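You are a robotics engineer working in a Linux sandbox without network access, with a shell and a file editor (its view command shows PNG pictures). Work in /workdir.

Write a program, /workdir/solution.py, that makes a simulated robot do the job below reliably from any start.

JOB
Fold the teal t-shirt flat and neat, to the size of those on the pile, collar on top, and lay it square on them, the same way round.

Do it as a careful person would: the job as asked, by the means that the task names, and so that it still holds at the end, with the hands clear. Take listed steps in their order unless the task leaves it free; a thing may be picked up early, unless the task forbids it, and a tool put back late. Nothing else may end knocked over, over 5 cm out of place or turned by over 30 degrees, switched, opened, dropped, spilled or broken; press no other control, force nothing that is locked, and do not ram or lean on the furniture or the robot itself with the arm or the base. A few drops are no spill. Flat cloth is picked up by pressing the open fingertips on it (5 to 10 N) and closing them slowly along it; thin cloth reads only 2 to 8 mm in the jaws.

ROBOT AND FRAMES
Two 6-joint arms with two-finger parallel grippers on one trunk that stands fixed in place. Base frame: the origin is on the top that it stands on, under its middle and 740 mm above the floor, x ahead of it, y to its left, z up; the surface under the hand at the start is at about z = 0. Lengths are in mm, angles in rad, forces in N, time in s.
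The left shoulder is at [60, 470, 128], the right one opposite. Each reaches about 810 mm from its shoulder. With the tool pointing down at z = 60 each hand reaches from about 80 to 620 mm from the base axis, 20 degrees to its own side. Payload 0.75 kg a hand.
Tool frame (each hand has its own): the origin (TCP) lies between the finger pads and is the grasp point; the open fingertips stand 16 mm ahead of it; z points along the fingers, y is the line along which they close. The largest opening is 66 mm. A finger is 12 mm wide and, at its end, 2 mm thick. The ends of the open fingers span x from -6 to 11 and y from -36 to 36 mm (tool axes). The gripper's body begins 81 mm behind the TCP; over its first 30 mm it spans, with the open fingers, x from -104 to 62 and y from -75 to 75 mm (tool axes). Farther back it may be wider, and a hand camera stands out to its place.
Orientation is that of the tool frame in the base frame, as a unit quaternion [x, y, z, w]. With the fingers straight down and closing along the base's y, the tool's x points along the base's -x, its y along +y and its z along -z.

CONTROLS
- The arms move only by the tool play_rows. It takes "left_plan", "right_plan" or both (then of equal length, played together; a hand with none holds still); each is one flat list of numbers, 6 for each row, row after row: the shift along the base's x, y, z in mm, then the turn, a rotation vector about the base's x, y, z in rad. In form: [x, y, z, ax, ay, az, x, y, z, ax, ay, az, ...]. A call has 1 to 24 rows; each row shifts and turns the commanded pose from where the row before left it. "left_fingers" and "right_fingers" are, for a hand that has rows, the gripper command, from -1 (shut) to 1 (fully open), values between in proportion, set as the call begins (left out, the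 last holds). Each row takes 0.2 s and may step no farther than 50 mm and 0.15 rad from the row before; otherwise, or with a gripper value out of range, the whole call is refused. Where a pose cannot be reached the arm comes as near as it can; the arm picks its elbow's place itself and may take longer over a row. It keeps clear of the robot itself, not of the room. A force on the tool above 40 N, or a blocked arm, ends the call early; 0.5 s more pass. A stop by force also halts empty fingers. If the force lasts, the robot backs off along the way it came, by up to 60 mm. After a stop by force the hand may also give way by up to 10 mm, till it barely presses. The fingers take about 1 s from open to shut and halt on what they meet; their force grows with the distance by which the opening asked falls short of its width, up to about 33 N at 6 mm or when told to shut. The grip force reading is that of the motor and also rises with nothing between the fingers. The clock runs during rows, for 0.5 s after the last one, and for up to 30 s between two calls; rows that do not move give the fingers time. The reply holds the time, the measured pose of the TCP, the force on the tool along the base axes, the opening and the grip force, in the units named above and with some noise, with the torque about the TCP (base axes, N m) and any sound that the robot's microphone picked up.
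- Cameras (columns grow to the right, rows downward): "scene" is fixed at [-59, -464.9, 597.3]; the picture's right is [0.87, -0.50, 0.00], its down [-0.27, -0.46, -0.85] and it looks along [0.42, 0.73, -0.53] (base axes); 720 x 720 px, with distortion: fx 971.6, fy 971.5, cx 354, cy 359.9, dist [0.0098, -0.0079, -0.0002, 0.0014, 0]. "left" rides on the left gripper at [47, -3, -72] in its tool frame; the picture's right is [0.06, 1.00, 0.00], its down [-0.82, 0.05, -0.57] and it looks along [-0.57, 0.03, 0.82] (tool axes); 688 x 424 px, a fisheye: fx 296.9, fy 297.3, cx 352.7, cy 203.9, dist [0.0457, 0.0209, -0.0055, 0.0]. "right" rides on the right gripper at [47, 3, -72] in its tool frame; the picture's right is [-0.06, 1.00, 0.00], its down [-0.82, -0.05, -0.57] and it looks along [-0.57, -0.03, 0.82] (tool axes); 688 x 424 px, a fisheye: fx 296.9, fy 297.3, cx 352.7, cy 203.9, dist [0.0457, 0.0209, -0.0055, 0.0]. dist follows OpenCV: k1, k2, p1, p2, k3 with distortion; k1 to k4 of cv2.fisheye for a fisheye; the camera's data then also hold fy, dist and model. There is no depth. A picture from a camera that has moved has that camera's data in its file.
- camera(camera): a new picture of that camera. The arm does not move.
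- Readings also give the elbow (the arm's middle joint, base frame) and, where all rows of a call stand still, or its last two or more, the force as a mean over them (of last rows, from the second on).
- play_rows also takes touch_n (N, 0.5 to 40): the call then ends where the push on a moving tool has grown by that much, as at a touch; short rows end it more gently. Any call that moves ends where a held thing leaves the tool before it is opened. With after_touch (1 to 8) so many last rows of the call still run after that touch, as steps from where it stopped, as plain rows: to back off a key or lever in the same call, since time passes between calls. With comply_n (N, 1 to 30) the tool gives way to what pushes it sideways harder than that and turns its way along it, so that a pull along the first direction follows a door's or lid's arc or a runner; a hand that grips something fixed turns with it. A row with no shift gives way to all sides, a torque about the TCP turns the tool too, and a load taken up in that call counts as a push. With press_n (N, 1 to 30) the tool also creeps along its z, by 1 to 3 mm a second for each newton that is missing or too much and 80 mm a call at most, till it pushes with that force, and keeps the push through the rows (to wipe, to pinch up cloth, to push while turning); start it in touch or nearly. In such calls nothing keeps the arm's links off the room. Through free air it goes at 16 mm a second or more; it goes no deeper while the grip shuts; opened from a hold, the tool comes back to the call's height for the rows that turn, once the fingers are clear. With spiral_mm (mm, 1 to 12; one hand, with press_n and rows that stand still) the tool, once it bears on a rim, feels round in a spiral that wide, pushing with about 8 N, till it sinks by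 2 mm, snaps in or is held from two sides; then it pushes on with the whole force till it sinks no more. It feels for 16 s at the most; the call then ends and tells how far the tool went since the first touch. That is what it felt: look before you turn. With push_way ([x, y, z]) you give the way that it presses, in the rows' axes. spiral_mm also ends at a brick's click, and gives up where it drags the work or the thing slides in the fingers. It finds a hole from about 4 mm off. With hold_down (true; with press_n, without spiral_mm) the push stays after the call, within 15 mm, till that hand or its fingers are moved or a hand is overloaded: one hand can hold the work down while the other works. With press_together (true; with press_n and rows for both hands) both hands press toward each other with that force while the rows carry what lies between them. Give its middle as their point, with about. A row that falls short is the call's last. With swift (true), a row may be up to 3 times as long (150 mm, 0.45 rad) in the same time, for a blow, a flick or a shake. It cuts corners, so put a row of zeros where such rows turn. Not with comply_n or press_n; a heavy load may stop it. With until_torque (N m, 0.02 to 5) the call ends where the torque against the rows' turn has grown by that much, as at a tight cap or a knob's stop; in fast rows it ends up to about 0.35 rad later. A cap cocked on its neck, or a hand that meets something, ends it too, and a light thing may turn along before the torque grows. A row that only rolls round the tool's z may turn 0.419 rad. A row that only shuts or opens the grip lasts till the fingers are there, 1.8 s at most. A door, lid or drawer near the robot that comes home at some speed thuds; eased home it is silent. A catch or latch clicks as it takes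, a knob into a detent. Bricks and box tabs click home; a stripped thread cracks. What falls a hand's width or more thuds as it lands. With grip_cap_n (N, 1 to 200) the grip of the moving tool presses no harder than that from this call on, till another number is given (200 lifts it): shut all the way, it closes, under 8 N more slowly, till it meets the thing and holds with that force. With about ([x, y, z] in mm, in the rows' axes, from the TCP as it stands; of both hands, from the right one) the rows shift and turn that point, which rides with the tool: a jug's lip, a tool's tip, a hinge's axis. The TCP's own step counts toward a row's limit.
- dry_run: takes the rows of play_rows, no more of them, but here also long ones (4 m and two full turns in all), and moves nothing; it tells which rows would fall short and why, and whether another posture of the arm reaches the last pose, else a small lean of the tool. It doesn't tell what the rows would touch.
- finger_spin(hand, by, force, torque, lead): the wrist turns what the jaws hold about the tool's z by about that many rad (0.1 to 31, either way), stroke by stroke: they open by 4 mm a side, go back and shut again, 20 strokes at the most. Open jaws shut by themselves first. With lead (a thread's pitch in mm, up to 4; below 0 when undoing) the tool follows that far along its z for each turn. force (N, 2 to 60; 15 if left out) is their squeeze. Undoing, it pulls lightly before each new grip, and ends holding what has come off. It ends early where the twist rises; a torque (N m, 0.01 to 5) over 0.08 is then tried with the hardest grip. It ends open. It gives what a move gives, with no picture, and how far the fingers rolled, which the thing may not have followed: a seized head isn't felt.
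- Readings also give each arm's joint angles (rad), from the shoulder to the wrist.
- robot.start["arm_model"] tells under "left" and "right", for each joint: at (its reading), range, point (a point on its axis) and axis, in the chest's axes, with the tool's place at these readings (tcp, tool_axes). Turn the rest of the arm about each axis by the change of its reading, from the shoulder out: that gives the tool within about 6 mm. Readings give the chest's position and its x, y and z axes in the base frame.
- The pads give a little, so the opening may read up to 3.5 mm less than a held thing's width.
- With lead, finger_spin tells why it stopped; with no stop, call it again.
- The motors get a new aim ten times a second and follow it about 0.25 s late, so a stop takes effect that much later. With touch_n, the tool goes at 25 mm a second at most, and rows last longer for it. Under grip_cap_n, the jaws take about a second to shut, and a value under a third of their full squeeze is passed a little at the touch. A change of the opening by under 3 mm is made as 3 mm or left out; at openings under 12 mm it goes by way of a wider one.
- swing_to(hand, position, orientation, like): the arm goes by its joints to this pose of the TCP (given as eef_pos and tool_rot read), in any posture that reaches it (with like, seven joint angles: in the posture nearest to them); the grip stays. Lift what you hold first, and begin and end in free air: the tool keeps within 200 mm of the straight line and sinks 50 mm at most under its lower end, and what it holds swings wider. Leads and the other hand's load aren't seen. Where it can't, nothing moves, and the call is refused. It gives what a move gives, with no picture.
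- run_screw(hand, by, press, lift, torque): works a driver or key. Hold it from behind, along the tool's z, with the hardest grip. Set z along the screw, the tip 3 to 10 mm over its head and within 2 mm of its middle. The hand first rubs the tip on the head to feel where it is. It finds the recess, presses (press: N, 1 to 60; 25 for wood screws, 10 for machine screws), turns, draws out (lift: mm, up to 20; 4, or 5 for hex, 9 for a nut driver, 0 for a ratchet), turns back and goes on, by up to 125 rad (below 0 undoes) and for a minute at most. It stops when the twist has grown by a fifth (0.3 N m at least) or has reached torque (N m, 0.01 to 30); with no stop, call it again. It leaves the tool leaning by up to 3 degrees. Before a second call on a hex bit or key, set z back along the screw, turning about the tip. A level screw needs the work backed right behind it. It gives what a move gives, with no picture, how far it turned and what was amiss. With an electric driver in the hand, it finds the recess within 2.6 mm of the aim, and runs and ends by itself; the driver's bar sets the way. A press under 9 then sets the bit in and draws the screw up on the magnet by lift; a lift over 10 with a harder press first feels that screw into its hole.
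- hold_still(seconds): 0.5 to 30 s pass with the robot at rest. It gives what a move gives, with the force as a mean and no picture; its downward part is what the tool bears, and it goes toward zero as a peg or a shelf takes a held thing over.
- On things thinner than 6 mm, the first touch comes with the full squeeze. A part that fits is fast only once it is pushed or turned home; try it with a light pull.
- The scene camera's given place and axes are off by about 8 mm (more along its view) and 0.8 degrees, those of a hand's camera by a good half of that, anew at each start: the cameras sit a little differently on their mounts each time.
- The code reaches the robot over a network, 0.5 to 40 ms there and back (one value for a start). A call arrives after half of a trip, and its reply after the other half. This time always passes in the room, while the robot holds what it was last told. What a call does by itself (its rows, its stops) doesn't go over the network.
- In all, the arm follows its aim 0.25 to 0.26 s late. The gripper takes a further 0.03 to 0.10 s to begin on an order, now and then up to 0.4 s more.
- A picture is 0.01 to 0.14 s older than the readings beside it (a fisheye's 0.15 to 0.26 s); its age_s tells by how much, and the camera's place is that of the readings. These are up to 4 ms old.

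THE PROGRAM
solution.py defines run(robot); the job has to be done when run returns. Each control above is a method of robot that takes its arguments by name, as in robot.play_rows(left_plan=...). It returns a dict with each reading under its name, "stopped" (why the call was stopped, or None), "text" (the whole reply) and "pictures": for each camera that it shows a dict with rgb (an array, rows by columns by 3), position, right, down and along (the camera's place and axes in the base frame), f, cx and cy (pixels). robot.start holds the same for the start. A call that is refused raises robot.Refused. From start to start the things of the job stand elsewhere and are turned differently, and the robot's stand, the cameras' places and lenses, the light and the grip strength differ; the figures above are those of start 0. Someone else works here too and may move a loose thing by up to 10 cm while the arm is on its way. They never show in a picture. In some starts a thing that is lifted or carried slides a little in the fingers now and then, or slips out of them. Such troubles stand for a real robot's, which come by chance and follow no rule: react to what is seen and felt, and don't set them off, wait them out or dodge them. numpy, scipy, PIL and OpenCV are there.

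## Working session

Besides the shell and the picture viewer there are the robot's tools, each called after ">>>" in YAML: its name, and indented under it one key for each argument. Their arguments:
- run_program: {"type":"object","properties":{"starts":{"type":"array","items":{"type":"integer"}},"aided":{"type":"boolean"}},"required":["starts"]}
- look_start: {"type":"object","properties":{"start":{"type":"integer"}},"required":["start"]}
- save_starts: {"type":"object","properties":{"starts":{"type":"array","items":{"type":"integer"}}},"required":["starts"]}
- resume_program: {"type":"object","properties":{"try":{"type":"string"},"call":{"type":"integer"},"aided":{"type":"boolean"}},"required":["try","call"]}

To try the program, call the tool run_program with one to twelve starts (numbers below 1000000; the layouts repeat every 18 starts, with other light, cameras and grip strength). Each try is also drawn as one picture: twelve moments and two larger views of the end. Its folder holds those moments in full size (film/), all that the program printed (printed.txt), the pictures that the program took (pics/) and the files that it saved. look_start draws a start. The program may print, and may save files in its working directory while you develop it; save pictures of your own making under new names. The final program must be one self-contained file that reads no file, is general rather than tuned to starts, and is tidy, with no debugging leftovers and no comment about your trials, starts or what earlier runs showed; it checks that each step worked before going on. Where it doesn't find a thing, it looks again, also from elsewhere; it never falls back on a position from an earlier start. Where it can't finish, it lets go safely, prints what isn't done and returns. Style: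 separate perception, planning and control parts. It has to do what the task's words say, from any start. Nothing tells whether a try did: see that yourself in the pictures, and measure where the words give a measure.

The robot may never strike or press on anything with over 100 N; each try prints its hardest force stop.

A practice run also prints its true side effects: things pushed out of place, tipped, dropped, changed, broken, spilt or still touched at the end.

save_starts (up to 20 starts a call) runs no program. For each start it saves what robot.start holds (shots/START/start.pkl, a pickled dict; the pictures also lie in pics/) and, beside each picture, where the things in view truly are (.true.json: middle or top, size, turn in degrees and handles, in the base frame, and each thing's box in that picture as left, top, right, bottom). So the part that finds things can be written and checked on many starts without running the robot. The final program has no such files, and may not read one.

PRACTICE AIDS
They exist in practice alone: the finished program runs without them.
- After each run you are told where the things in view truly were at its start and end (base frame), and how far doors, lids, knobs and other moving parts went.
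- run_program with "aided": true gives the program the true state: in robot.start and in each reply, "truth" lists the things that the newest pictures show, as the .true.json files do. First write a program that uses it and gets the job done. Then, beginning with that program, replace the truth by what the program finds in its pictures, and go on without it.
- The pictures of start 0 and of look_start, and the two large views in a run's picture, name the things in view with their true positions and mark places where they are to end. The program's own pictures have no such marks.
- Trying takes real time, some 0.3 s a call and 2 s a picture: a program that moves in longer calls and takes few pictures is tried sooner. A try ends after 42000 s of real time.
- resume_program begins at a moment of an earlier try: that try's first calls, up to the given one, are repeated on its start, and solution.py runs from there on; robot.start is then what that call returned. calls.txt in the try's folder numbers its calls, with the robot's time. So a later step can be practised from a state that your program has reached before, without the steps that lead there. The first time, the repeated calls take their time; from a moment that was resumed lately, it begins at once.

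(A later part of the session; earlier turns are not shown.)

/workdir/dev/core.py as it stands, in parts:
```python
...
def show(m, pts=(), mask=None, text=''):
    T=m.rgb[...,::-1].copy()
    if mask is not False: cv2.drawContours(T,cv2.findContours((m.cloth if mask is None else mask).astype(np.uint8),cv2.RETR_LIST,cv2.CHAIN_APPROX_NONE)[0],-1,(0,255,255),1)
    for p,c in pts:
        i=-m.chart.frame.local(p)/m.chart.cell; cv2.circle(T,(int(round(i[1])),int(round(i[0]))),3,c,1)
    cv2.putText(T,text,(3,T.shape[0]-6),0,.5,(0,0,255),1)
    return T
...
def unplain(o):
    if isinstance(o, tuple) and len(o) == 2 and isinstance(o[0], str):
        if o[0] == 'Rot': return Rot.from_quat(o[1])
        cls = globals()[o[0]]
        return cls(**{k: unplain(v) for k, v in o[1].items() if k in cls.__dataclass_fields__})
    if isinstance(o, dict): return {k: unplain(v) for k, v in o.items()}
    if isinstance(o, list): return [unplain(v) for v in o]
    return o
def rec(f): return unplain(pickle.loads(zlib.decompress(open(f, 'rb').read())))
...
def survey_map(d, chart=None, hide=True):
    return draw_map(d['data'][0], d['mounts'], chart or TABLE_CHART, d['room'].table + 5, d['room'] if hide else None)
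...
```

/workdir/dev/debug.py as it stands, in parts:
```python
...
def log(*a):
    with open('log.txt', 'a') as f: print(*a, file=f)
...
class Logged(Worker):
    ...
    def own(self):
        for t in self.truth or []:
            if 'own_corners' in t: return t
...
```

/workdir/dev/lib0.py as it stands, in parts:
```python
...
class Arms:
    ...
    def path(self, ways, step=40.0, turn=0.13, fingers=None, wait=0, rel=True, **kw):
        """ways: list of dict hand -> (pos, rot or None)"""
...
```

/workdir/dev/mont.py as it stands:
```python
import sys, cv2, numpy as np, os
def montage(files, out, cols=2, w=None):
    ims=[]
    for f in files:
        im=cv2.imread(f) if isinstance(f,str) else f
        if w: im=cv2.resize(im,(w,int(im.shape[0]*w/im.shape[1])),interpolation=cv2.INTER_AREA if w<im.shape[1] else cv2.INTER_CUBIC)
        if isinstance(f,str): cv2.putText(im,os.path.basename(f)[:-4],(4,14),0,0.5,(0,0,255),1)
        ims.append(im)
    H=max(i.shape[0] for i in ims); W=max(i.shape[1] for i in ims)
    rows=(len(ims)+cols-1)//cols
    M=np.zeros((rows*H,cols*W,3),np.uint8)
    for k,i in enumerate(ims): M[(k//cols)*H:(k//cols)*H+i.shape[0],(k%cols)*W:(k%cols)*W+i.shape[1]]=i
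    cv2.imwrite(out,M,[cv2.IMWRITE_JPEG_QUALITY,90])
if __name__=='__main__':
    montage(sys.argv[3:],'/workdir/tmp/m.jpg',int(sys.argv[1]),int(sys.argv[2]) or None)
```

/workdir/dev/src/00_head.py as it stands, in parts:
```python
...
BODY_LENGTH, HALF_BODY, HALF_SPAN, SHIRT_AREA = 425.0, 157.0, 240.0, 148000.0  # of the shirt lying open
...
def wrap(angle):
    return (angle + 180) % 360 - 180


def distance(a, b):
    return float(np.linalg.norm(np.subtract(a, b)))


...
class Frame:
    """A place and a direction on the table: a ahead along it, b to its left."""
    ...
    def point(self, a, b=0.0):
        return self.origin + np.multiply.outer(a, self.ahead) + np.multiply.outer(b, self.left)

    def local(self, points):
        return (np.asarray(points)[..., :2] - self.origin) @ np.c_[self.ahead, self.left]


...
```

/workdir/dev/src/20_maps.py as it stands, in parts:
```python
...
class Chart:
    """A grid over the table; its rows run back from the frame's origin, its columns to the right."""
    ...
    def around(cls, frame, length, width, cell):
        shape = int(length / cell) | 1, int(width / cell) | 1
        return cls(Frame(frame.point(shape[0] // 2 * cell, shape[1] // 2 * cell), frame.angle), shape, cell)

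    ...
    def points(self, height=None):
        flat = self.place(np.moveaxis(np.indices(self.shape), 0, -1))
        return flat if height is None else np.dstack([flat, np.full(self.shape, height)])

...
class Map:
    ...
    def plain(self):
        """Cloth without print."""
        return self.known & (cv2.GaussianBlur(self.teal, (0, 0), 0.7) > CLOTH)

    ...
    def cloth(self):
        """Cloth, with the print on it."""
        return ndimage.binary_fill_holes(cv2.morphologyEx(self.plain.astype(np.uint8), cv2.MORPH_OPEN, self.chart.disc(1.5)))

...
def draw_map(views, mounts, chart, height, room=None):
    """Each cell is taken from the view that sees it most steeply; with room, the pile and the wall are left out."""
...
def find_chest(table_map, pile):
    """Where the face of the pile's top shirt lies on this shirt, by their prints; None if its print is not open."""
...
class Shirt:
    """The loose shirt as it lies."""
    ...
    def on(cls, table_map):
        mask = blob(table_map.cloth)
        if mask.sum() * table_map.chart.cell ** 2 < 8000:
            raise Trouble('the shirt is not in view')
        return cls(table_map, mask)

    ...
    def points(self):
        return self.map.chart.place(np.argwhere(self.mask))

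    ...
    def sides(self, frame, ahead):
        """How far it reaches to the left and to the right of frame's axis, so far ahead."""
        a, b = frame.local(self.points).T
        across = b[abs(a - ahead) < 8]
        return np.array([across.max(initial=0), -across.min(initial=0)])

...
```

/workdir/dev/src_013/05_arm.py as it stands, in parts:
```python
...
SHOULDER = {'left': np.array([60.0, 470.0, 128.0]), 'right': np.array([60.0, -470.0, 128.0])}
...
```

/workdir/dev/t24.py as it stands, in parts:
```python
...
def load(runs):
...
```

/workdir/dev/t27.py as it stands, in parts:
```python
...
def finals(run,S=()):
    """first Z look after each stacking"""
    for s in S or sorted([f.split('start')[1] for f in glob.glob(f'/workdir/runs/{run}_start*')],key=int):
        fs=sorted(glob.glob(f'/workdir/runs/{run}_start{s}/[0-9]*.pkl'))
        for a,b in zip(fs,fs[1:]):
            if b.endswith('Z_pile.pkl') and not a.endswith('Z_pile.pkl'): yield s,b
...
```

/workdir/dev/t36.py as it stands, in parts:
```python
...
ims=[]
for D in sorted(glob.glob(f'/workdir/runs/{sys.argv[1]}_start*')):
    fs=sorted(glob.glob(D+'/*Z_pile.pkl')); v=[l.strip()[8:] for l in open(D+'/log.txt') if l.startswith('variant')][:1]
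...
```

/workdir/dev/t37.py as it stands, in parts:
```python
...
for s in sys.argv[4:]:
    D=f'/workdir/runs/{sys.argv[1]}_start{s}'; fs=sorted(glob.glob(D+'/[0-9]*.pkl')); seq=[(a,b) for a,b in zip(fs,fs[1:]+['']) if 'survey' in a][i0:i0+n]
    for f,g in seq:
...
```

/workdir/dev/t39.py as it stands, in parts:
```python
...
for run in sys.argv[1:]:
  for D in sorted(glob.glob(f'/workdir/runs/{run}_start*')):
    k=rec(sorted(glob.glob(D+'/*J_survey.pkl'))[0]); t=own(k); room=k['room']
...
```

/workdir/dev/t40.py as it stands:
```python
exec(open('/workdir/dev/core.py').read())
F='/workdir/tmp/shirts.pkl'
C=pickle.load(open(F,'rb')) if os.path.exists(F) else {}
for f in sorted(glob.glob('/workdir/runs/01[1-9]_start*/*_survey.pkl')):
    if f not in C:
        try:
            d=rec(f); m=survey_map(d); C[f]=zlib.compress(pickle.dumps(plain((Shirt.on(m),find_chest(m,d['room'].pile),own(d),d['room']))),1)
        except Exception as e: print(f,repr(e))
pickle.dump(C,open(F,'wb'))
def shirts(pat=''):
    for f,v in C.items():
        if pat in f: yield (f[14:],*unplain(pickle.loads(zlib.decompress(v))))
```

View /workdir/tmp/m.jpg

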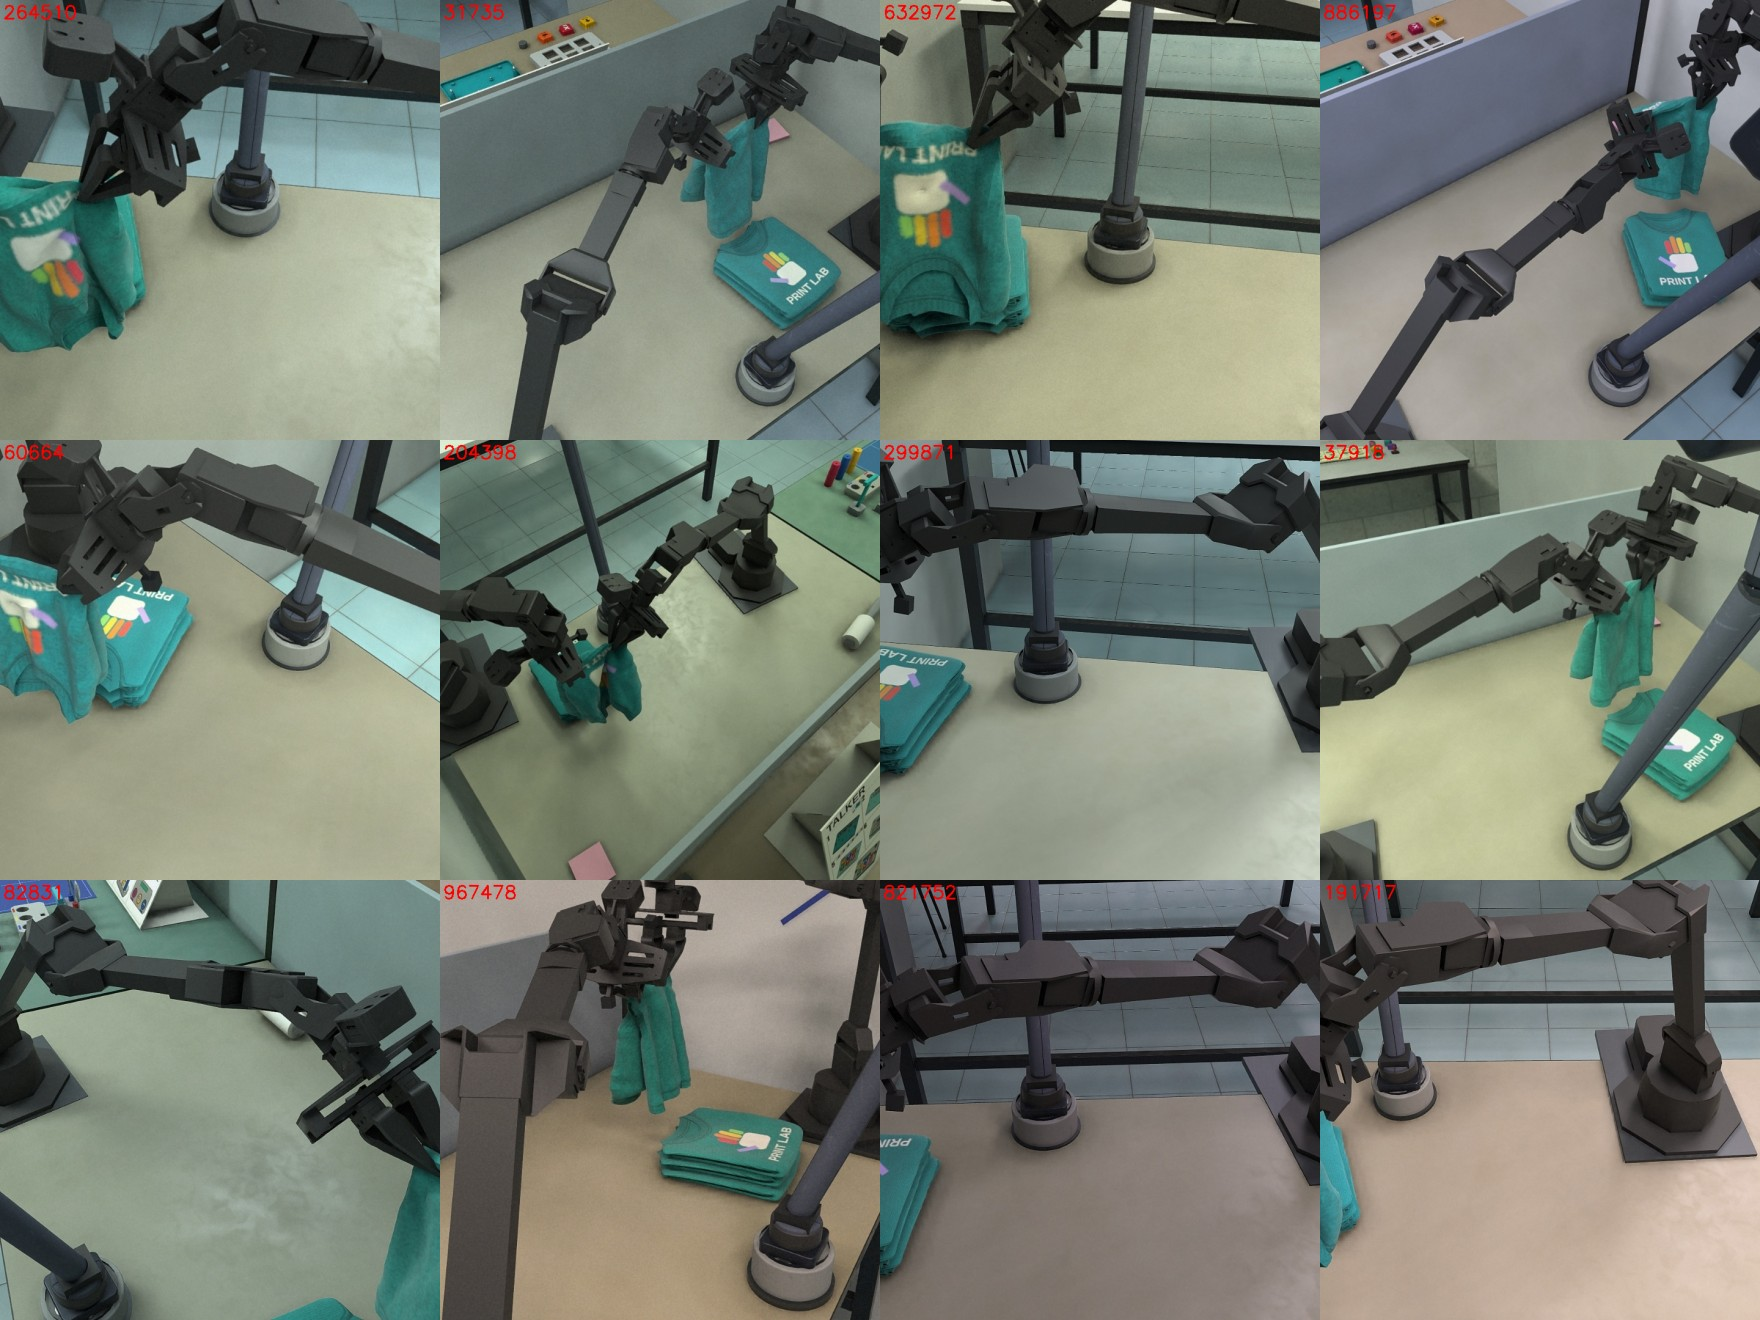

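```bash
cd /workdir/dev && cat > t41.py <<'EOF'
# surveys of one stage for all starts: t41.py RUN STAGE [starts]
exec(open('/workdir/dev/core.py').read())
ims=[]
for D in [f'/workdir/runs/{sys.argv[1]}_start{s}' for s in sys.argv[3:]] or sorted(glob.glob(f'/workdir/runs/{sys.argv[1]}_start*')):
  for st in sys.argv[2]:
    fs=sorted(glob.glob(D+'/[0-9]*.pkl')); f=[x for x in fs if x.endswith(st+'_survey.pkl')][:1]
    if not f: continue
    d=rec(f[0]); k=fs.index(f[0]); pts=[(rec(x)['data'][2].centre,c) for x,c in zip(fs[k+1:k+3],((0,0,255),(255,0,0))) if 'aim' in x]
    s=Shirt.on(survey_map(d)); m=survey_map(d,Chart.around(Frame((s.points.min(0)+s.points.max(0))/2,0.),520,560,1.25))
    g=m.rgb[...,1].astype(np.float32); g=np.clip(128+(g/np.median(g[m.plain])-1)*330,0,255).astype(np.uint8); m.rgb=np.where(m.cloth[...,None],g[...,None],255).astype(np.uint8).repeat(3,2)
    ims.append(show(m,pts,False,D.split('start')[1]+f' {s.area/SHIRT_AREA:.2f}'))
montage(ims,'/workdir/tmp/m.jpg',4,420)
EOF
python3 t41.py 015 B; cp ../tmp/m.jpg ../tmp/m1.jpg; python3 t41.py 015 J; grep -E '^(B|J|K) shut' ../runs/015*/log.txt | sed -E 's/.*start([0-9]+).log.txt:(.).* g=([0-9.]+) .* g=([0-9.]+) .*/\1 \2 \3 \4/' | awk '{a[$1]=a[$1]"  "$2" "$3" "$4} END{for(k in a) print k,a[k]}' | sort
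```

```text
191717   B 2.1 2.5  J 4.2 3.0  K 6.1 4.0  K 5.3 4.6  K 5.3 4.6
204398   B 2.2 2.2  J 4.5 3.8  K 6.4 6.1
264510   B 2.6 2.2  J 3.2 3.2  K 7.0 4.5  K 7.0 4.2  K 6.7 4.8
299871   B 2.0 2.3  J 4.0 3.3  K 6.3 6.3
31735   B 2.3 2.1  J 4.9 4.4  K 7.6 6.8
37918   B 2.9 2.2  J 4.8 4.2  K 7.4 6.2
60664   B 2.2 2.5  J 4.7 5.0  K 7.6 6.5
632972   B 2.3 3.2  J 3.5 4.3  K 6.4 6.7
821752   B 2.0 2.2  J 4.8 4.8  K 6.2 6.4
82831   B 2.0 3.2  J 3.2 3.8  K 6.5 6.5
886197   B 2.1 2.2  J 4.0 3.8  K 7.0 7.5
967478   B 2.4 2.5  J 3.8 3.6  K 6.6 6.2
```

View /workdir/tmp/m1.jpg

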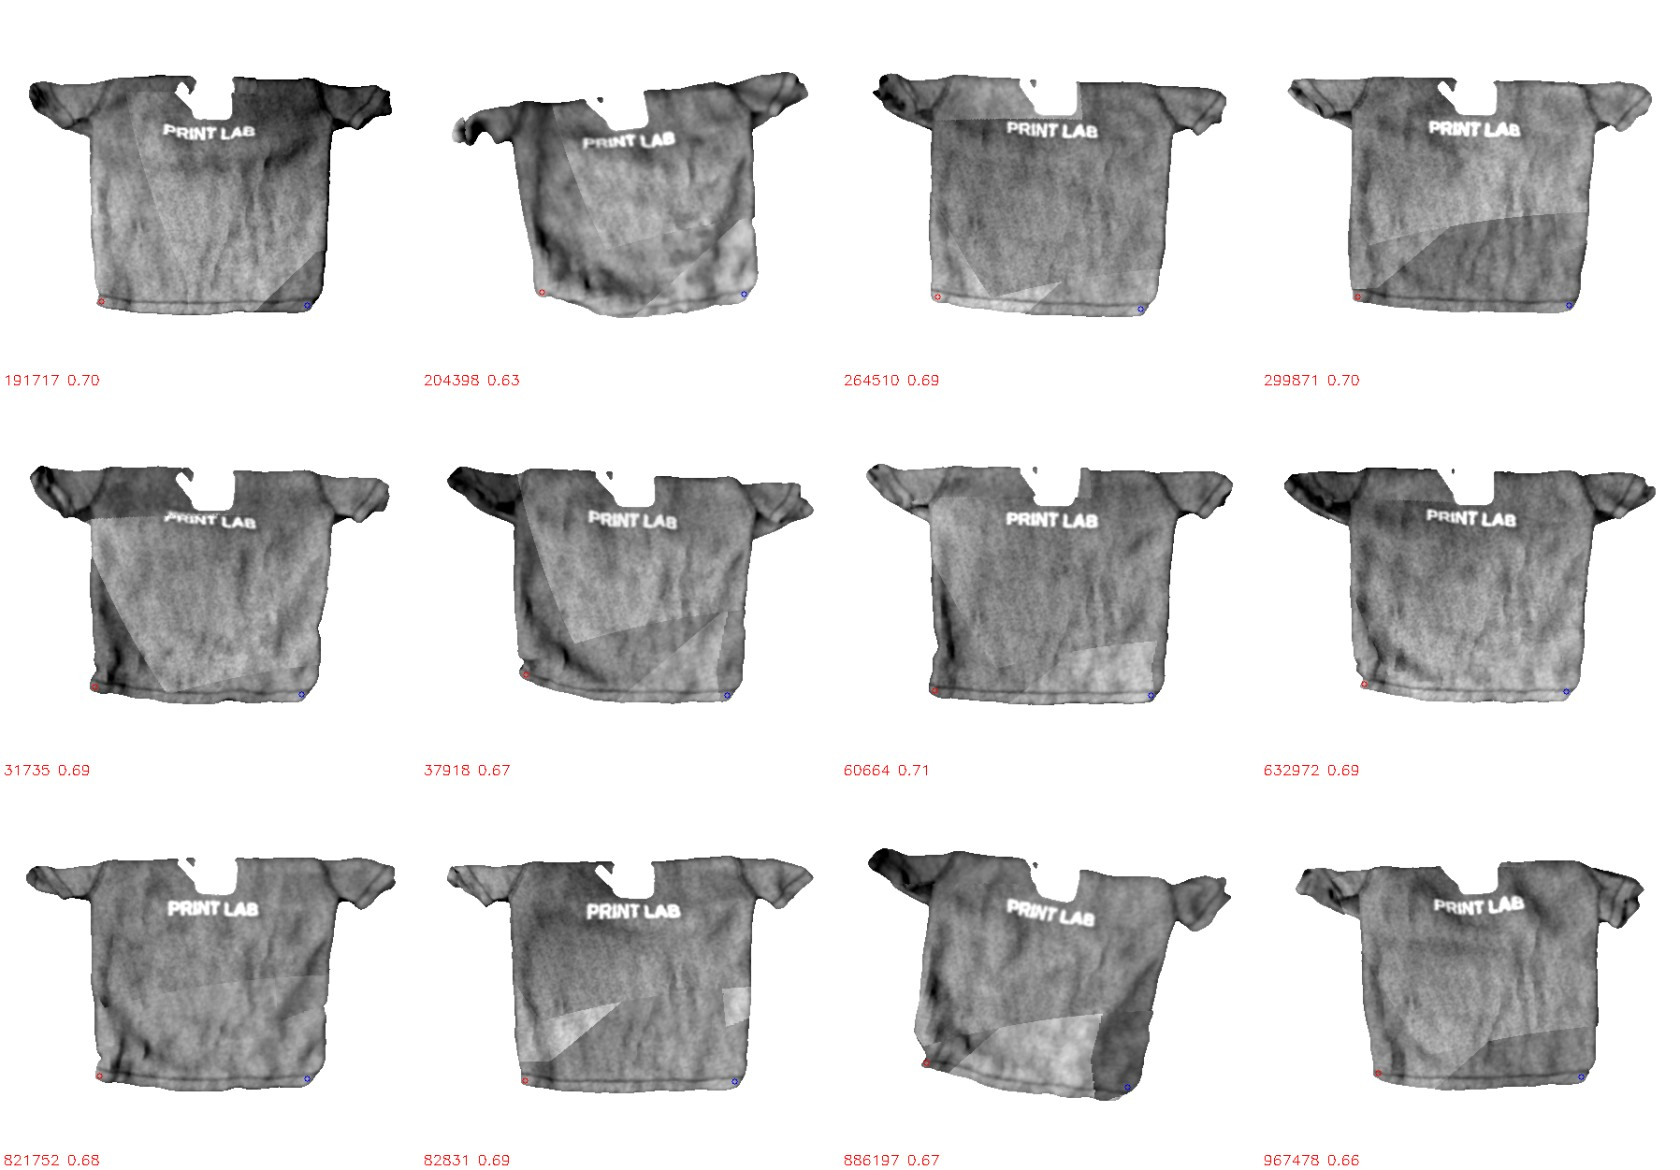

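View /workdir/tmp/m.jpg

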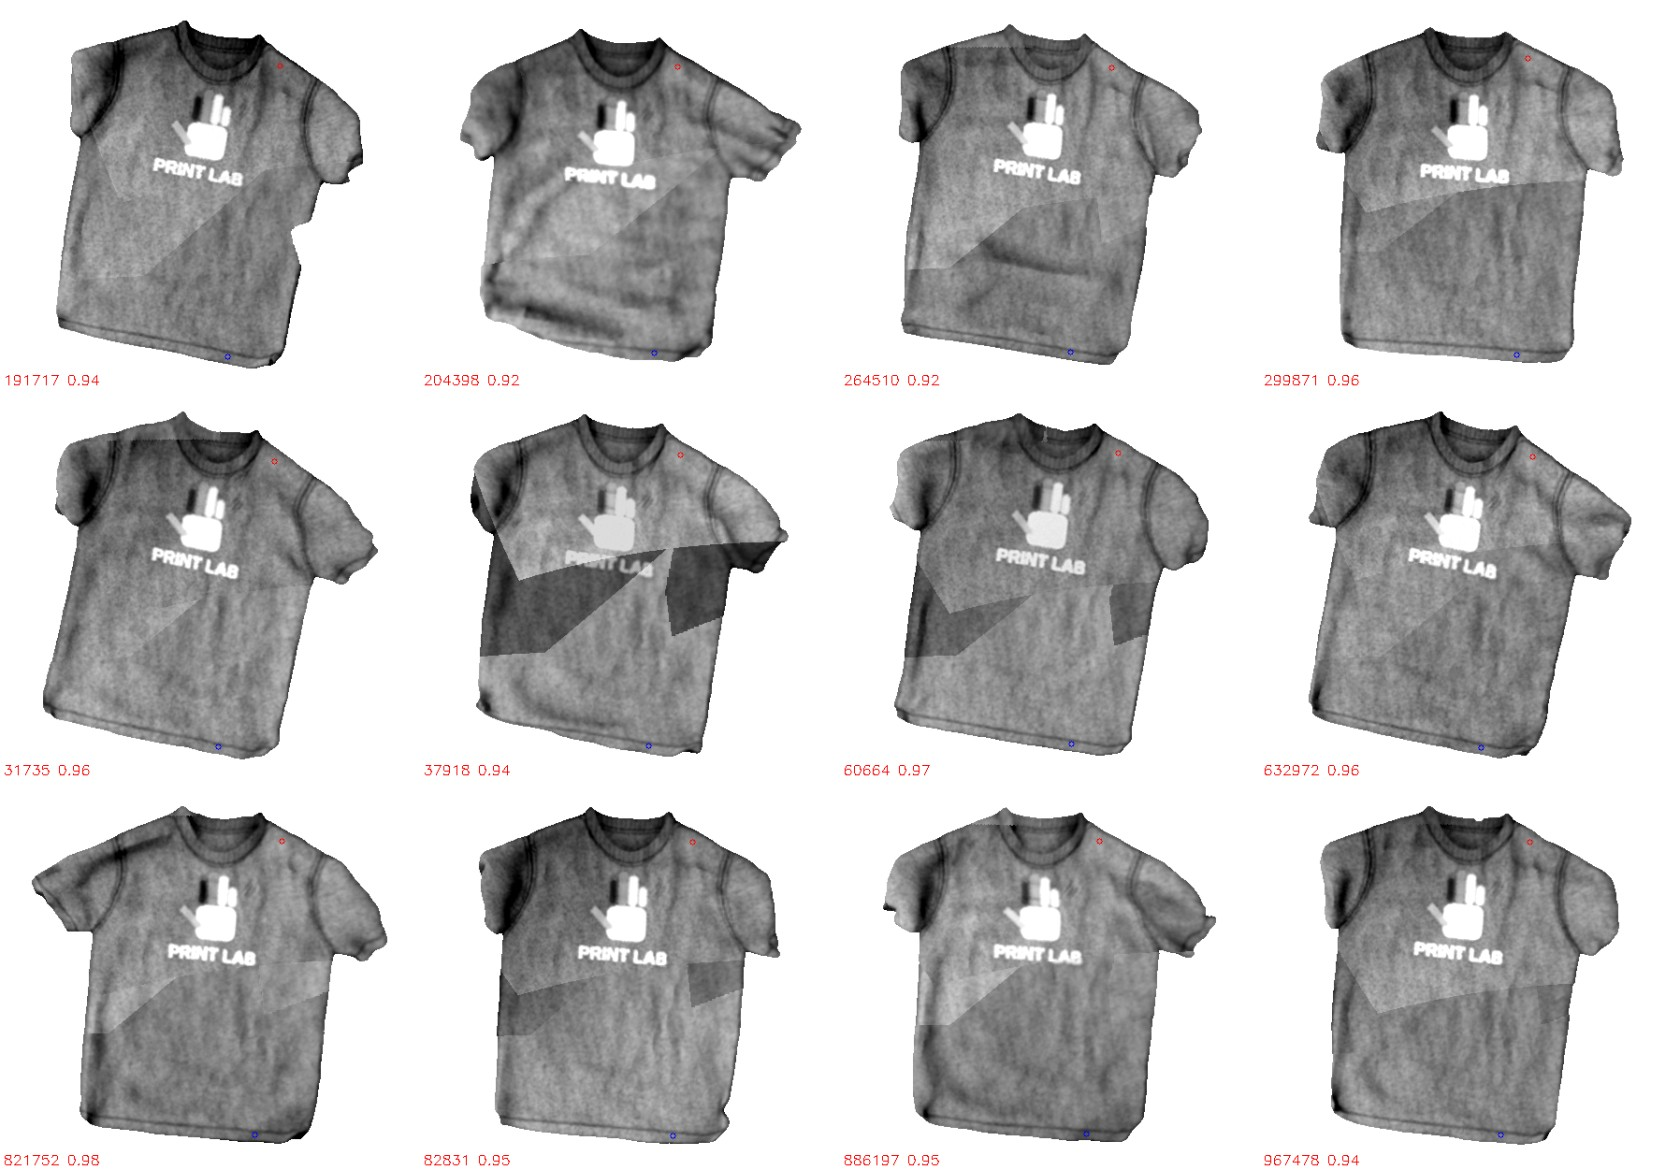

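```bash
cd /workdir/dev && cat > t42.py <<'EOF'
# J gaps vs strip quality
exec(open('/workdir/dev/t40.py').read())
rows=[]; seen=set()
for f,s,c,t,room in shirts('K_survey'):
    D=f.split('/')[0]
    if D in seen or not c or D[:3]<(sys.argv[1] if sys.argv[1:] else '012'): continue
    seen.add(D); L=open('/workdir/runs/'+D+'/log.txt').read().split('K survey')[0].splitlines()
    G=lambda x:[float(y.split('g=')[1].split()[0]) for y in x.split('|')[1:]]
    J=[G(x) for x in L if x.startswith('J shut')]; A=[G(x) for x in L if x.startswith('J at')]
    K=[G(x) for x in open('/workdir/runs/'+D+'/log.txt') if x.startswith('K shut')][:1]
    p=room.pile; S=np.array([s.sides(c,p.length/2-a) for a in (50,220,390)]).round().astype(int)
    rows.append((J[-1][1],f"{D[:3]} {D[9:]:>6} J{J[-1]} lifted{A[0]} hang{A[2]} widths {S.sum(1)} bulge {S[1].sum()-(S[0].sum()+S[2].sum())/2:.0f} K{K}"))
for r in sorted(rows): print(r[1])
EOF
python3 t42.py
```

```text
014 144020 J[3.9, 2.7] lifted[3.6, 2.7] hang[3.6, 2.7] widths [146 163 142] bulge 19 K[]
013 267415 J[4.0, 2.9] lifted[4.0, 2.9] hang[4.0, 2.9] widths [160 182 151] bulge 26 K[[8.3, 6.8]]
015 191717 J[4.2, 3.0] lifted[4.0, 2.7] hang[4.0, 2.7] widths [155 168 152] bulge 14 K[[6.1, 4.0]]
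012  13887 J[4.3, 3.2] lifted[3.9, 3.2] hang[3.9, 3.2] widths [162 172 173] bulge 4 K[[6.5, 7.2]]
015 264510 J[3.2, 3.2] lifted[3.2, 2.9] hang[3.2, 2.9] widths [164 160 140] bulge 8 K[[7.0, 4.5]]
012 787209 J[4.4, 3.3] lifted[4.0, 3.1] hang[4.0, 3.1] widths [160 165 159] bulge 6 K[[7.4, 7.5]]
013 344793 J[5.3, 3.3] lifted[3.0, 3.3] hang[3.0, 3.3] widths [177 184 187] bulge 2 K[[6.9, 6.3]]
015 299871 J[4.0, 3.3] lifted[4.0, 3.3] hang[4.0, 3.3] widths [162 173 163] bulge 10 K[[6.3, 6.3]]
013 947895 J[3.4, 3.4] lifted[3.4, 3.4] hang[3.4, 3.4] widths [176 186 172] bulge 12 K[[6.5, 7.2]]
014 361303 J[4.4, 3.4] lifted[4.4, 3.2] hang[4.2, 2.9] widths [156 167 164] bulge 7 K[[7.2, 7.0]]
012 451281 J[3.8, 3.5] lifted[3.8, 3.2] hang[3.5, 3.2] widths [166 185 173] bulge 16 K[[7.0, 6.7]]
012 625280 J[3.5, 3.5] lifted[3.1, 3.1] hang[3.1, 3.1] widths [166 175 167] bulge 8 K[[6.6, 6.6]]
013 307334 J[4.6, 3.5] lifted[4.1, 3.5] hang[3.8, 3.5] widths [170 177 173] bulge 6 K[[7.5, 7.0]]
013 787667 J[5.5, 3.5] lifted[3.1, 3.5] hang[3.1, 3.5] widths [175 183 177] bulge 7 K[[7.7, 8.1]]
014 639808 J[3.5, 3.5] lifted[3.5, 3.5] hang[3.5, 3.5] widths [140 160 159] bulge 10 K[[6.7, 6.4]]
012 443147 J[4.0, 3.6] lifted[3.6, 3.4] hang[3.6, 3.4] widths [166 172 162] bulge 8 K[[7.4, 6.7]]
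013 757901 J[4.0, 3.6] lifted[3.6, 3.6] hang[3.6, 3.6] widths [168 176 170] bulge 7 K[[6.1, 6.8]]
014 319722 J[4.0, 3.6] lifted[3.6, 3.4] hang[3.6, 3.2] widths [127 154 138] bulge 22 K[]
015 967478 J[3.8, 3.6] lifted[3.6, 3.4] hang[3.6, 3.4] widths [156 167 163] bulge 8 K[[6.6, 6.2]]
012 169303 J[4.8, 3.7] lifted[4.4, 3.7] hang[4.4, 3.7] widths [168 172 175] bulge 0 K[[7.1, 6.8]]
013 808770 J[5.4, 3.7] lifted[3.4, 3.7] hang[3.1, 3.7] widths [168 176 179] bulge 2 K[[6.1, 7.1]]
013 810171 J[3.8, 3.8] lifted[3.8, 3.6] hang[3.6, 3.4] widths [173 182 169] bulge 11 K[[7.0, 7.8]]
015  82831 J[3.2, 3.8] lifted[3.2, 3.8] hang[3.2, 3.8] widths [162 167 160] bulge 6 K[[6.5, 6.5]]
015 204398 J[4.5, 3.8] lifted[3.0, 3.8] hang[2.9, 3.7] widths [159 170 173] bulge 4 K[[6.4, 6.1]]
015 886197 J[4.0, 3.8] lifted[3.8, 3.7] hang[3.8, 3.5] widths [158 169 162] bulge 9 K[[7.0, 7.5]]
014 883937 J[3.0, 3.9] lifted[3.0, 3.9] hang[2.8, 3.5] widths [138 151 151] bulge 6 K[]
014 846801 J[4.0, 4.0] lifted[4.0, 4.0] hang[4.0, 4.0] widths [151 167 164] bulge 10 K[[6.0, 6.5]]
013 770940 J[4.3, 4.1] lifted[4.1, 4.1] hang[4.1, 4.1] widths [170 178 173] bulge 6 K[[7.7, 6.5]]
012 318394 J[4.2, 4.2] lifted[3.6, 3.9] hang[3.6, 3.9] widths [171 179 172] bulge 8 K[[8.1, 7.0]]
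012 413711 J[4.4, 4.2] lifted[4.2, 4.0] hang[4.2, 4.0] widths [171 171 166] bulge 2 K[[6.3, 6.5]]
012 560906 J[5.2, 4.2] lifted[2.9, 3.9] hang[2.9, 3.9] widths [168 172 167] bulge 4 K[[7.0, 6.8]]
013 175398 J[4.2, 4.2] lifted[3.9, 4.2] hang[3.9, 4.2] widths [167 177 174] bulge 6 K[[6.9, 6.6]]
015  37918 J[4.8, 4.2] lifted[4.3, 4.0] hang[3.2, 4.0] widths [159 167 161] bulge 7 K[[7.4, 6.2]]
012 324364 J[4.0, 4.3] lifted[3.4, 4.3] hang[3.1, 4.3] widths [172 180 179] bulge 4 K[[6.8, 7.1]]
015 632972 J[3.5, 4.3] lifted[3.2, 4.1] hang[3.2, 4.1] widths [159 167 164] bulge 6 K[[6.4, 6.7]]
012 570296 J[3.2, 4.4] lifted[3.1, 4.2] hang[3.1, 4.2] widths [172 179 173] bulge 6 K[[6.6, 6.7]]
013 220894 J[4.6, 4.4] lifted[4.4, 4.2] hang[4.4, 4.2] widths [170 176 175] bulge 4 K[[6.4, 6.6]]
014 309294 J[4.2, 4.4] lifted[3.9, 3.9] hang[3.9, 3.9] widths [159 169 162] bulge 8 K[[7.3, 7.0]]
014 744519 J[3.4, 4.4] lifted[3.4, 4.2] hang[3.4, 4.2] widths [149 160 160] bulge 6 K[[6.7, 6.3]]
014 908886 J[3.3, 4.4] lifted[3.3, 4.1] hang[3.3, 4.1] widths [135 155 159] bulge 8 K[]
015  31735 J[4.9, 4.4] lifted[4.4, 4.2] hang[4.4, 4.2] widths [163 175 170] bulge 8 K[[7.6, 6.8]]
014 885191 J[3.6, 4.8] lifted[3.6, 4.8] hang[3.6, 4.8] widths [155 172 167] bulge 11 K[[7.2, 6.3]]
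015 821752 J[4.8, 4.8] lifted[4.4, 4.6] hang[4.2, 4.6] widths [166 179 172] bulge 10 K[[6.2, 6.4]]
012 776676 J[4.1, 4.9] lifted[3.8, 4.2] hang[3.8, 4.2] widths [166 179 174] bulge 9 K[[6.6, 6.6]]
013 273763 J[5.9, 5.0] lifted[3.1, 4.4] hang[3.1, 4.2] widths [156 170 166] bulge 9 K[[6.7, 6.9]]
014 337807 J[3.2, 5.0] lifted[3.2, 4.5] hang[3.2, 4.5] widths [135 151 149] bulge 9 K[[7.0, 7.0]]
015  60664 J[4.7, 5.0] lifted[4.3, 4.3] hang[4.3, 4.3] widths [160 166 167] bulge 2 K[[7.6, 6.5]]
014 787191 J[3.8, 5.2] lifted[3.5, 4.5] hang[3.5, 4.2] widths [151 162 161] bulge 6 K[[7.3, 7.7]]
```

```bash
cd /workdir/dev && cat > t43.py <<'EOF'
# landing skew vs geometry
exec(open('/workdir/dev/t40.py').read())
F2='/workdir/tmp/finals.pkl'; Z=pickle.load(open(F2,'rb')) if os.path.exists(F2) else {}
NECK={l.split()[0]:np.array(l.split()[3:5],float) for f in glob.glob('/workdir/dev/truth*.txt') for l in open(f)}
rows=[]
for D in sorted(glob.glob('/workdir/runs/01[3-9]_start*')+glob.glob('/workdir/runs/02*_start*')):
    fs=sorted(glob.glob(D+'/*Z_pile.pkl'))
    if not fs or D[14:17]<(sys.argv[1] if sys.argv[1:] else '0'): continue
    if D not in Z:
        d=rec(fs[0]); p=d['room'].pile; top=draw_map(d['data'][0],d['mounts'],Chart.around(p.frame,290,290,1.0),p.top+30); ch=find_chest(top,p); t=own(d)
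        Z[D]=plain((p,ch,t))
    p,ch,t=unplain(Z[D]); s=D.split('start')[1]
    if not ch: continue
    neck=p.frame.local(t['neck'] if t else NECK[s])
    L=open(D+'/log.txt').read().split('Z pile')[0].split('K shut')[-1].splitlines(); A=[x for x in L if x.startswith('K at')]
    def P(x,key): return np.array([np.array(y.split(key+'[')[1].split(']')[0].split(),float) for y in x.split('|')[1:]])
    pos=lambda x:P(x,' ')+P(x,'e=')
    _,sh,c,_,_=[x for x in shirts(D[14:]) if x[0].split('/')[1]<os.path.basename(fs[0])][-1]
    S=np.array([sh.sides(c,p.length/2-a) for a in (50,220)])
    reach=distance(p.frame.point(131,48),SHOULDER['left'][:2]); land=p.frame.local(pos(A[3]).mean(0))[1]; end=p.frame.local(pos(A[-1]).mean(0))[1]
    dz=np.diff(pos(A[3])[::-1,2])[0]-np.diff(pos(L[0])[::-1,2])[0]; tl=P(A[3],'tilt=')@p.frame.left-P(L[0],'tilt=')@c.left
    pl=c.local(pos(L[0])); 
    rows.append([reach,p.frame.angle,dz,*tl,S[1,0]-S[1,1],pl[0,0]-pl[1,0],pl[:,1].mean(),land,end,wrap(ch.angle-p.frame.angle),p.frame.local(ch.origin)[1],neck[1],neck[1]-land,p.frame.local(ch.origin)[0],neck[0]])
    print(D[14:17],f'{s:>6}',' '.join(f'{x:5.0f}' for x in rows[-1]))
pickle.dump(Z,open(F2,'wb'))
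N='reach angle dz tiltL tiltR asym pinchA pinchB land end rot off neck n-l printA neckA'.split(); print(' '*10,' '.join(f'{x[:5]:>5}' for x in N))
R=np.array(rows); np.save('/workdir/tmp/R.npy',R); print('corr n-l  ',' '.join(f'{x:5.2f}' for x in np.corrcoef(R.T)[13]))
EOF
python3 t43.py
```

```text
013 175398   597     6    -6     4    -4     6     7     0    -2    -1     2     3     3     5     0    99
013 220894   741    -9    -2   -17    -3    24    10    10    -4     2    -2    -9   -10    -6    10    97
013 267415   683    12     1    -7    -3    15    13     6    -1     0    -1   -19   -11   -10     8   123
013 273763   631     5    -3     2    -3     5     4     2    -3     1     4     5    19    21    12   104
013 307334   607    21    -8     3    -2    17    20     7    -3     0     4    -2     9    12     0    96
013 344793   771   -23    -1   -13    -2     6    14    -3    -2    -0    -0    -0     1     3     1    90
013 757901   662    -9    -3    -7    -4    24    14     9    -3    -0    -2   -11   -10    -7     5   102
013 770940   633    22    -5     4    -3    14    12     5    -3     0     2    -1    12    14     3    93
013 787667   556    37     2     2    -3    34    12    17     1    -0     4    -3    14    13    13   107
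013 808770   714   -20    -4    -3    -3    12    15     3    -2     1     2    -3     2     4     2    98
013 810171   719   -18    -5   -16    -3     5     8    -1    -2    -1    -2    -0    -0     1     4   103
013 947895   721   -21     9   -12    -4    -2    12    -9    -1     0     0     9     9    10     7   109
014 309294   634    22    -8    -0    -1    19     6     8    -3    -0     4     4    14    17     4    92
014 337807   631     5    -9     1    -1    22     6     7    -2     2     1    -3     6     8     6   100
014 361303   684    12    -2    -8     0    19     5     5    -1    -1     0    -3    -2    -0     3    86
014 639808   743    -9     3   -18    -3    24     5    11     7    -0     0    -9     6    -1     5    99
014 744519   772   -23    -1   -14    -8    32    10    10     8     1     3    -3    12     4     4    89
014 787191   721   -21     1   -15    -4     8     8     1     4    -1    -4    -6     4     0     6   102
014 846801   718   -18    -4    -9    -4     5     2    -6     2    -0     0     4     5     4     6   101
014 885191   556    37     2     2    -3    11    13     2    -2    -1     5     8    24    25     4    97
015 191717   591    19    -1     0    -3    20    10     9    -3     1     5     3    17    20     8   125
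015 204398   618     8    -7     1     0    20    14     1    -3     0     4     7    19    22    -0    97
015 264510   637    21    -3     0    -0     4    19     4    -3     1    10    12    45    48    10   116
015 299871   717   -17    -3    -9    -2    25     8     9     3     0    -1   -11   -13   -16     9   112
015  31735   632     5    -7     0     0    23    10     7    -2     0     2    -2     8    10     6    92
015  37918   615    24     3    -0    -1     7     8     0    -2    -1     6     8    19    20     1    99
015  60664   652    17    -2    -2    -1     9     7     2    -4    -0     2     1    15    19     2    94
015 632972   608    21    -6     0    -1     4    12     1    -2     0     2     1     6     8     6   102
015 821752   741    -9    -5   -12    -0    11    10     4     4     1     0     3     9     5     9   105
015  82831   729   -13    -3   -11    -2    -3     4    -6     2    -0    -1    -1    -2    -4    11   103
015 886197   772   -23     2   -27    -4     0    10    -7     6     0     1     5     1    -5     8   100
015 967478   668    10     1    -2    -1    11     3     3    -2     0     0    -3     2     4    13   109
           reach angle    dz tiltL tiltR  asym pinch pinch  land   end   rot   off  neck   n-l print neckA
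corr n-l   -0.61  0.61 -0.09  0.62  0.31 -0.16  0.30  0.00 -0.42  0.02  0.88  0.75  0.97  1.00 -0.10  0.05
```

```bash
cd /workdir/dev && cat > t44.py <<'EOF'
# true corners of the packet against those of the pile's top shirt
exec(open('/workdir/dev/core.py').read())
R=[]
for run in sys.argv[1:]:
  for D in sorted(glob.glob(f'/workdir/runs/{run}_start*')):
    fs=sorted(glob.glob(D+'/*Z_pile.pkl'))
    if not fs: continue
    d=rec(fs[0]); p=d['room'].pile; t=own(d)
    if not t: continue
    q=max([t for t in d['truth'] if 'folded' in t['name']],key=lambda t:t['top_z']); f=Frame(np.array(q['centre'][:2]),p.frame.angle)
    def C(t):
        c=f.local(t['corners']); return np.array([c[(c@[a,b]).argmax()] for a,b in ((1,1),(1,-1),(-1,1),(-1,-1))])
    reach=distance(p.frame.point(131,48),SHOULDER['left'][:2]); I=lambda x:str(np.round(x).astype(int).tolist()).replace(', ',',')
    R.append((reach,f"{run} {D.split('start')[1]:>6} {reach:.0f} mine {I(C(t))} mid {I(f.local(t['centre']))} neck {I(f.local(t['neck']))} hem {I(f.local(t['own_corners'][:2]))}",C(q)))
for r in sorted(R,key=lambda r:r[0]): print(r[1])
print('pile',np.mean([r[2] for r in R],0).round().tolist(),np.std([r[2] for r in R],0).round().tolist())
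EOF
python3 t44.py 013 014
```

```text
013 787667 556 mine [[92,95],[106,-77],[-95,81],[-88,-88]] mid [-2,4] neck [108,16] hem [[98,56],[92,-47]]
014 885191 556 mine [[88,93],[84,-87],[-99,80],[-97,-75]] mid [-11,7] neck [95,26] hem [[93,48],[78,-71]]
013 175398 597 mine [[93,93],[98,-75],[-97,83],[-101,-79]] mid [-9,2] neck [100,4] hem [[92,42],[84,-55]]
013 307334 607 mine [[75,114],[96,-87],[-93,84],[-97,-77]] mid [-13,5] neck [98,8] hem [[87,98],[79,-41]]
013 273763 631 mine [[124,66],[101,-87],[-95,82],[-100,-83]] mid [0,2] neck [110,21] hem [[85,37],[76,-43]]
014 337807 631 mine [[85,88],[105,-69],[-98,74],[-101,-64]] mid [-9,5] neck [105,7] hem [[92,43],[62,-28]]
013 770940 633 mine [[95,81],[89,-84],[-89,86],[-104,-77]] mid [-8,0] neck [101,9] hem [[102,61],[70,-55]]
014 309294 634 mine [[96,85],[104,-69],[-89,88],[-95,-75]] mid [-7,2] neck [102,9] hem [[96,40],[91,-66]]
013 757901 662 mine [[97,81],[96,-94],[-88,86],[-104,-76]] mid [-6,2] neck [106,-11] hem [[89,28],[71,-22]]
013 267415 683 mine [[117,52],[95,-106],[-86,77],[-103,-84]] mid [-2,-3] neck [133,-9] hem [[61,-24],[48,-28]]
014 361303 684 mine [[95,82],[89,-95],[-92,84],[-105,-67]] mid [-7,1] neck [94,1] hem [[86,7],[68,-33]]
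013 808770 714 mine [[90,97],[102,-76],[-90,87],[-97,-82]] mid [-6,-1] neck [105,1] hem [[104,21],[58,-40]]
014 846801 718 mine [[106,83],[91,-86],[-92,79],[-94,-72]] mid [-5,4] neck [103,6] hem [[99,50],[75,-38]]
013 810171 719 mine [[97,85],[88,-84],[-89,90],[-96,-84]] mid [-8,-2] neck [102,-1] hem [[83,28],[68,-65]]
013 947895 721 mine [[103,99],[78,-94],[-90,97],[-93,-73]] mid [-1,2] neck [115,10] hem [[85,16],[73,-84]]
014 787191 721 mine [[109,68],[98,-86],[-89,78],[-102,-72]] mid [-1,2] neck [109,4] hem [[100,38],[85,-59]]
013 220894 741 mine [[109,66],[94,-96],[-84,92],[-94,-73]] mid [-2,-3] neck [104,-8] hem [[86,18],[55,-56]]
014 639808 743 mine [[96,85],[111,-70],[-90,73],[-92,-76]] mid [-4,1] neck [111,8] hem [[85,42],[73,-38]]
013 344793 771 mine [[92,95],[66,-98],[-96,93],[-96,-75]] mid [-13,1] neck [97,4] hem [[81,14],[69,-56]]
014 744519 772 mine [[112,84],[111,-55],[-83,82],[-95,-65]] mid [-4,9] neck [102,14] hem [[116,64],[49,-66]]
pile [[92.0, 91.0], [88.0, -95.0], [-113.0, 70.0], [-116.0, -70.0]] [[5.0, 5.0], [2.0, 1.0], [1.0, 2.0], [1.0, 1.0]]
```

```bash
cd /workdir/dev && cat > t45.py <<'EOF'
exec(open('/workdir/dev/core.py').read())
ims=[]
for D in sys.argv[1:]:
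  for f in sorted(glob.glob(f'/workdir/runs/{D}/*K_pile.pkl'))[:1]+sorted(glob.glob(f'/workdir/runs/{D}/*Z_pile.pkl'))[:1]:
    d=rec(f); p=d['room'].pile; v=d['data'][0][0]; ch=Chart.around(p.frame,300,300,.55); z=p.top
    im=draw_map([v],d['mounts'],ch,z).rgb[...,::-1].copy()
    for t,col in zip(sorted([t for t in d['truth'] if 'shirt' in t['name'] and t['centre'][1]<-100],key=lambda t:t['top_z']),((255,0,0),(0,255,255),(0,0,255),(255,0,255))):
        for c in t['corners']+[t['centre']]:
            c=np.array(c); q=v.position+(c-v.position)*(z-v.position[2])/(c[2]-v.position[2]); i=-ch.frame.local(q)/ch.cell; cv2.circle(im,(int(i[1]),int(i[0])),4,col,-1)
    ims.append(im)
montage(ims,'/workdir/tmp/m.jpg',4,440)
EOF
python3 t45.py 014_start309294 014_start337807 014_start639808 014_start846801
```

```text
(no output)
```

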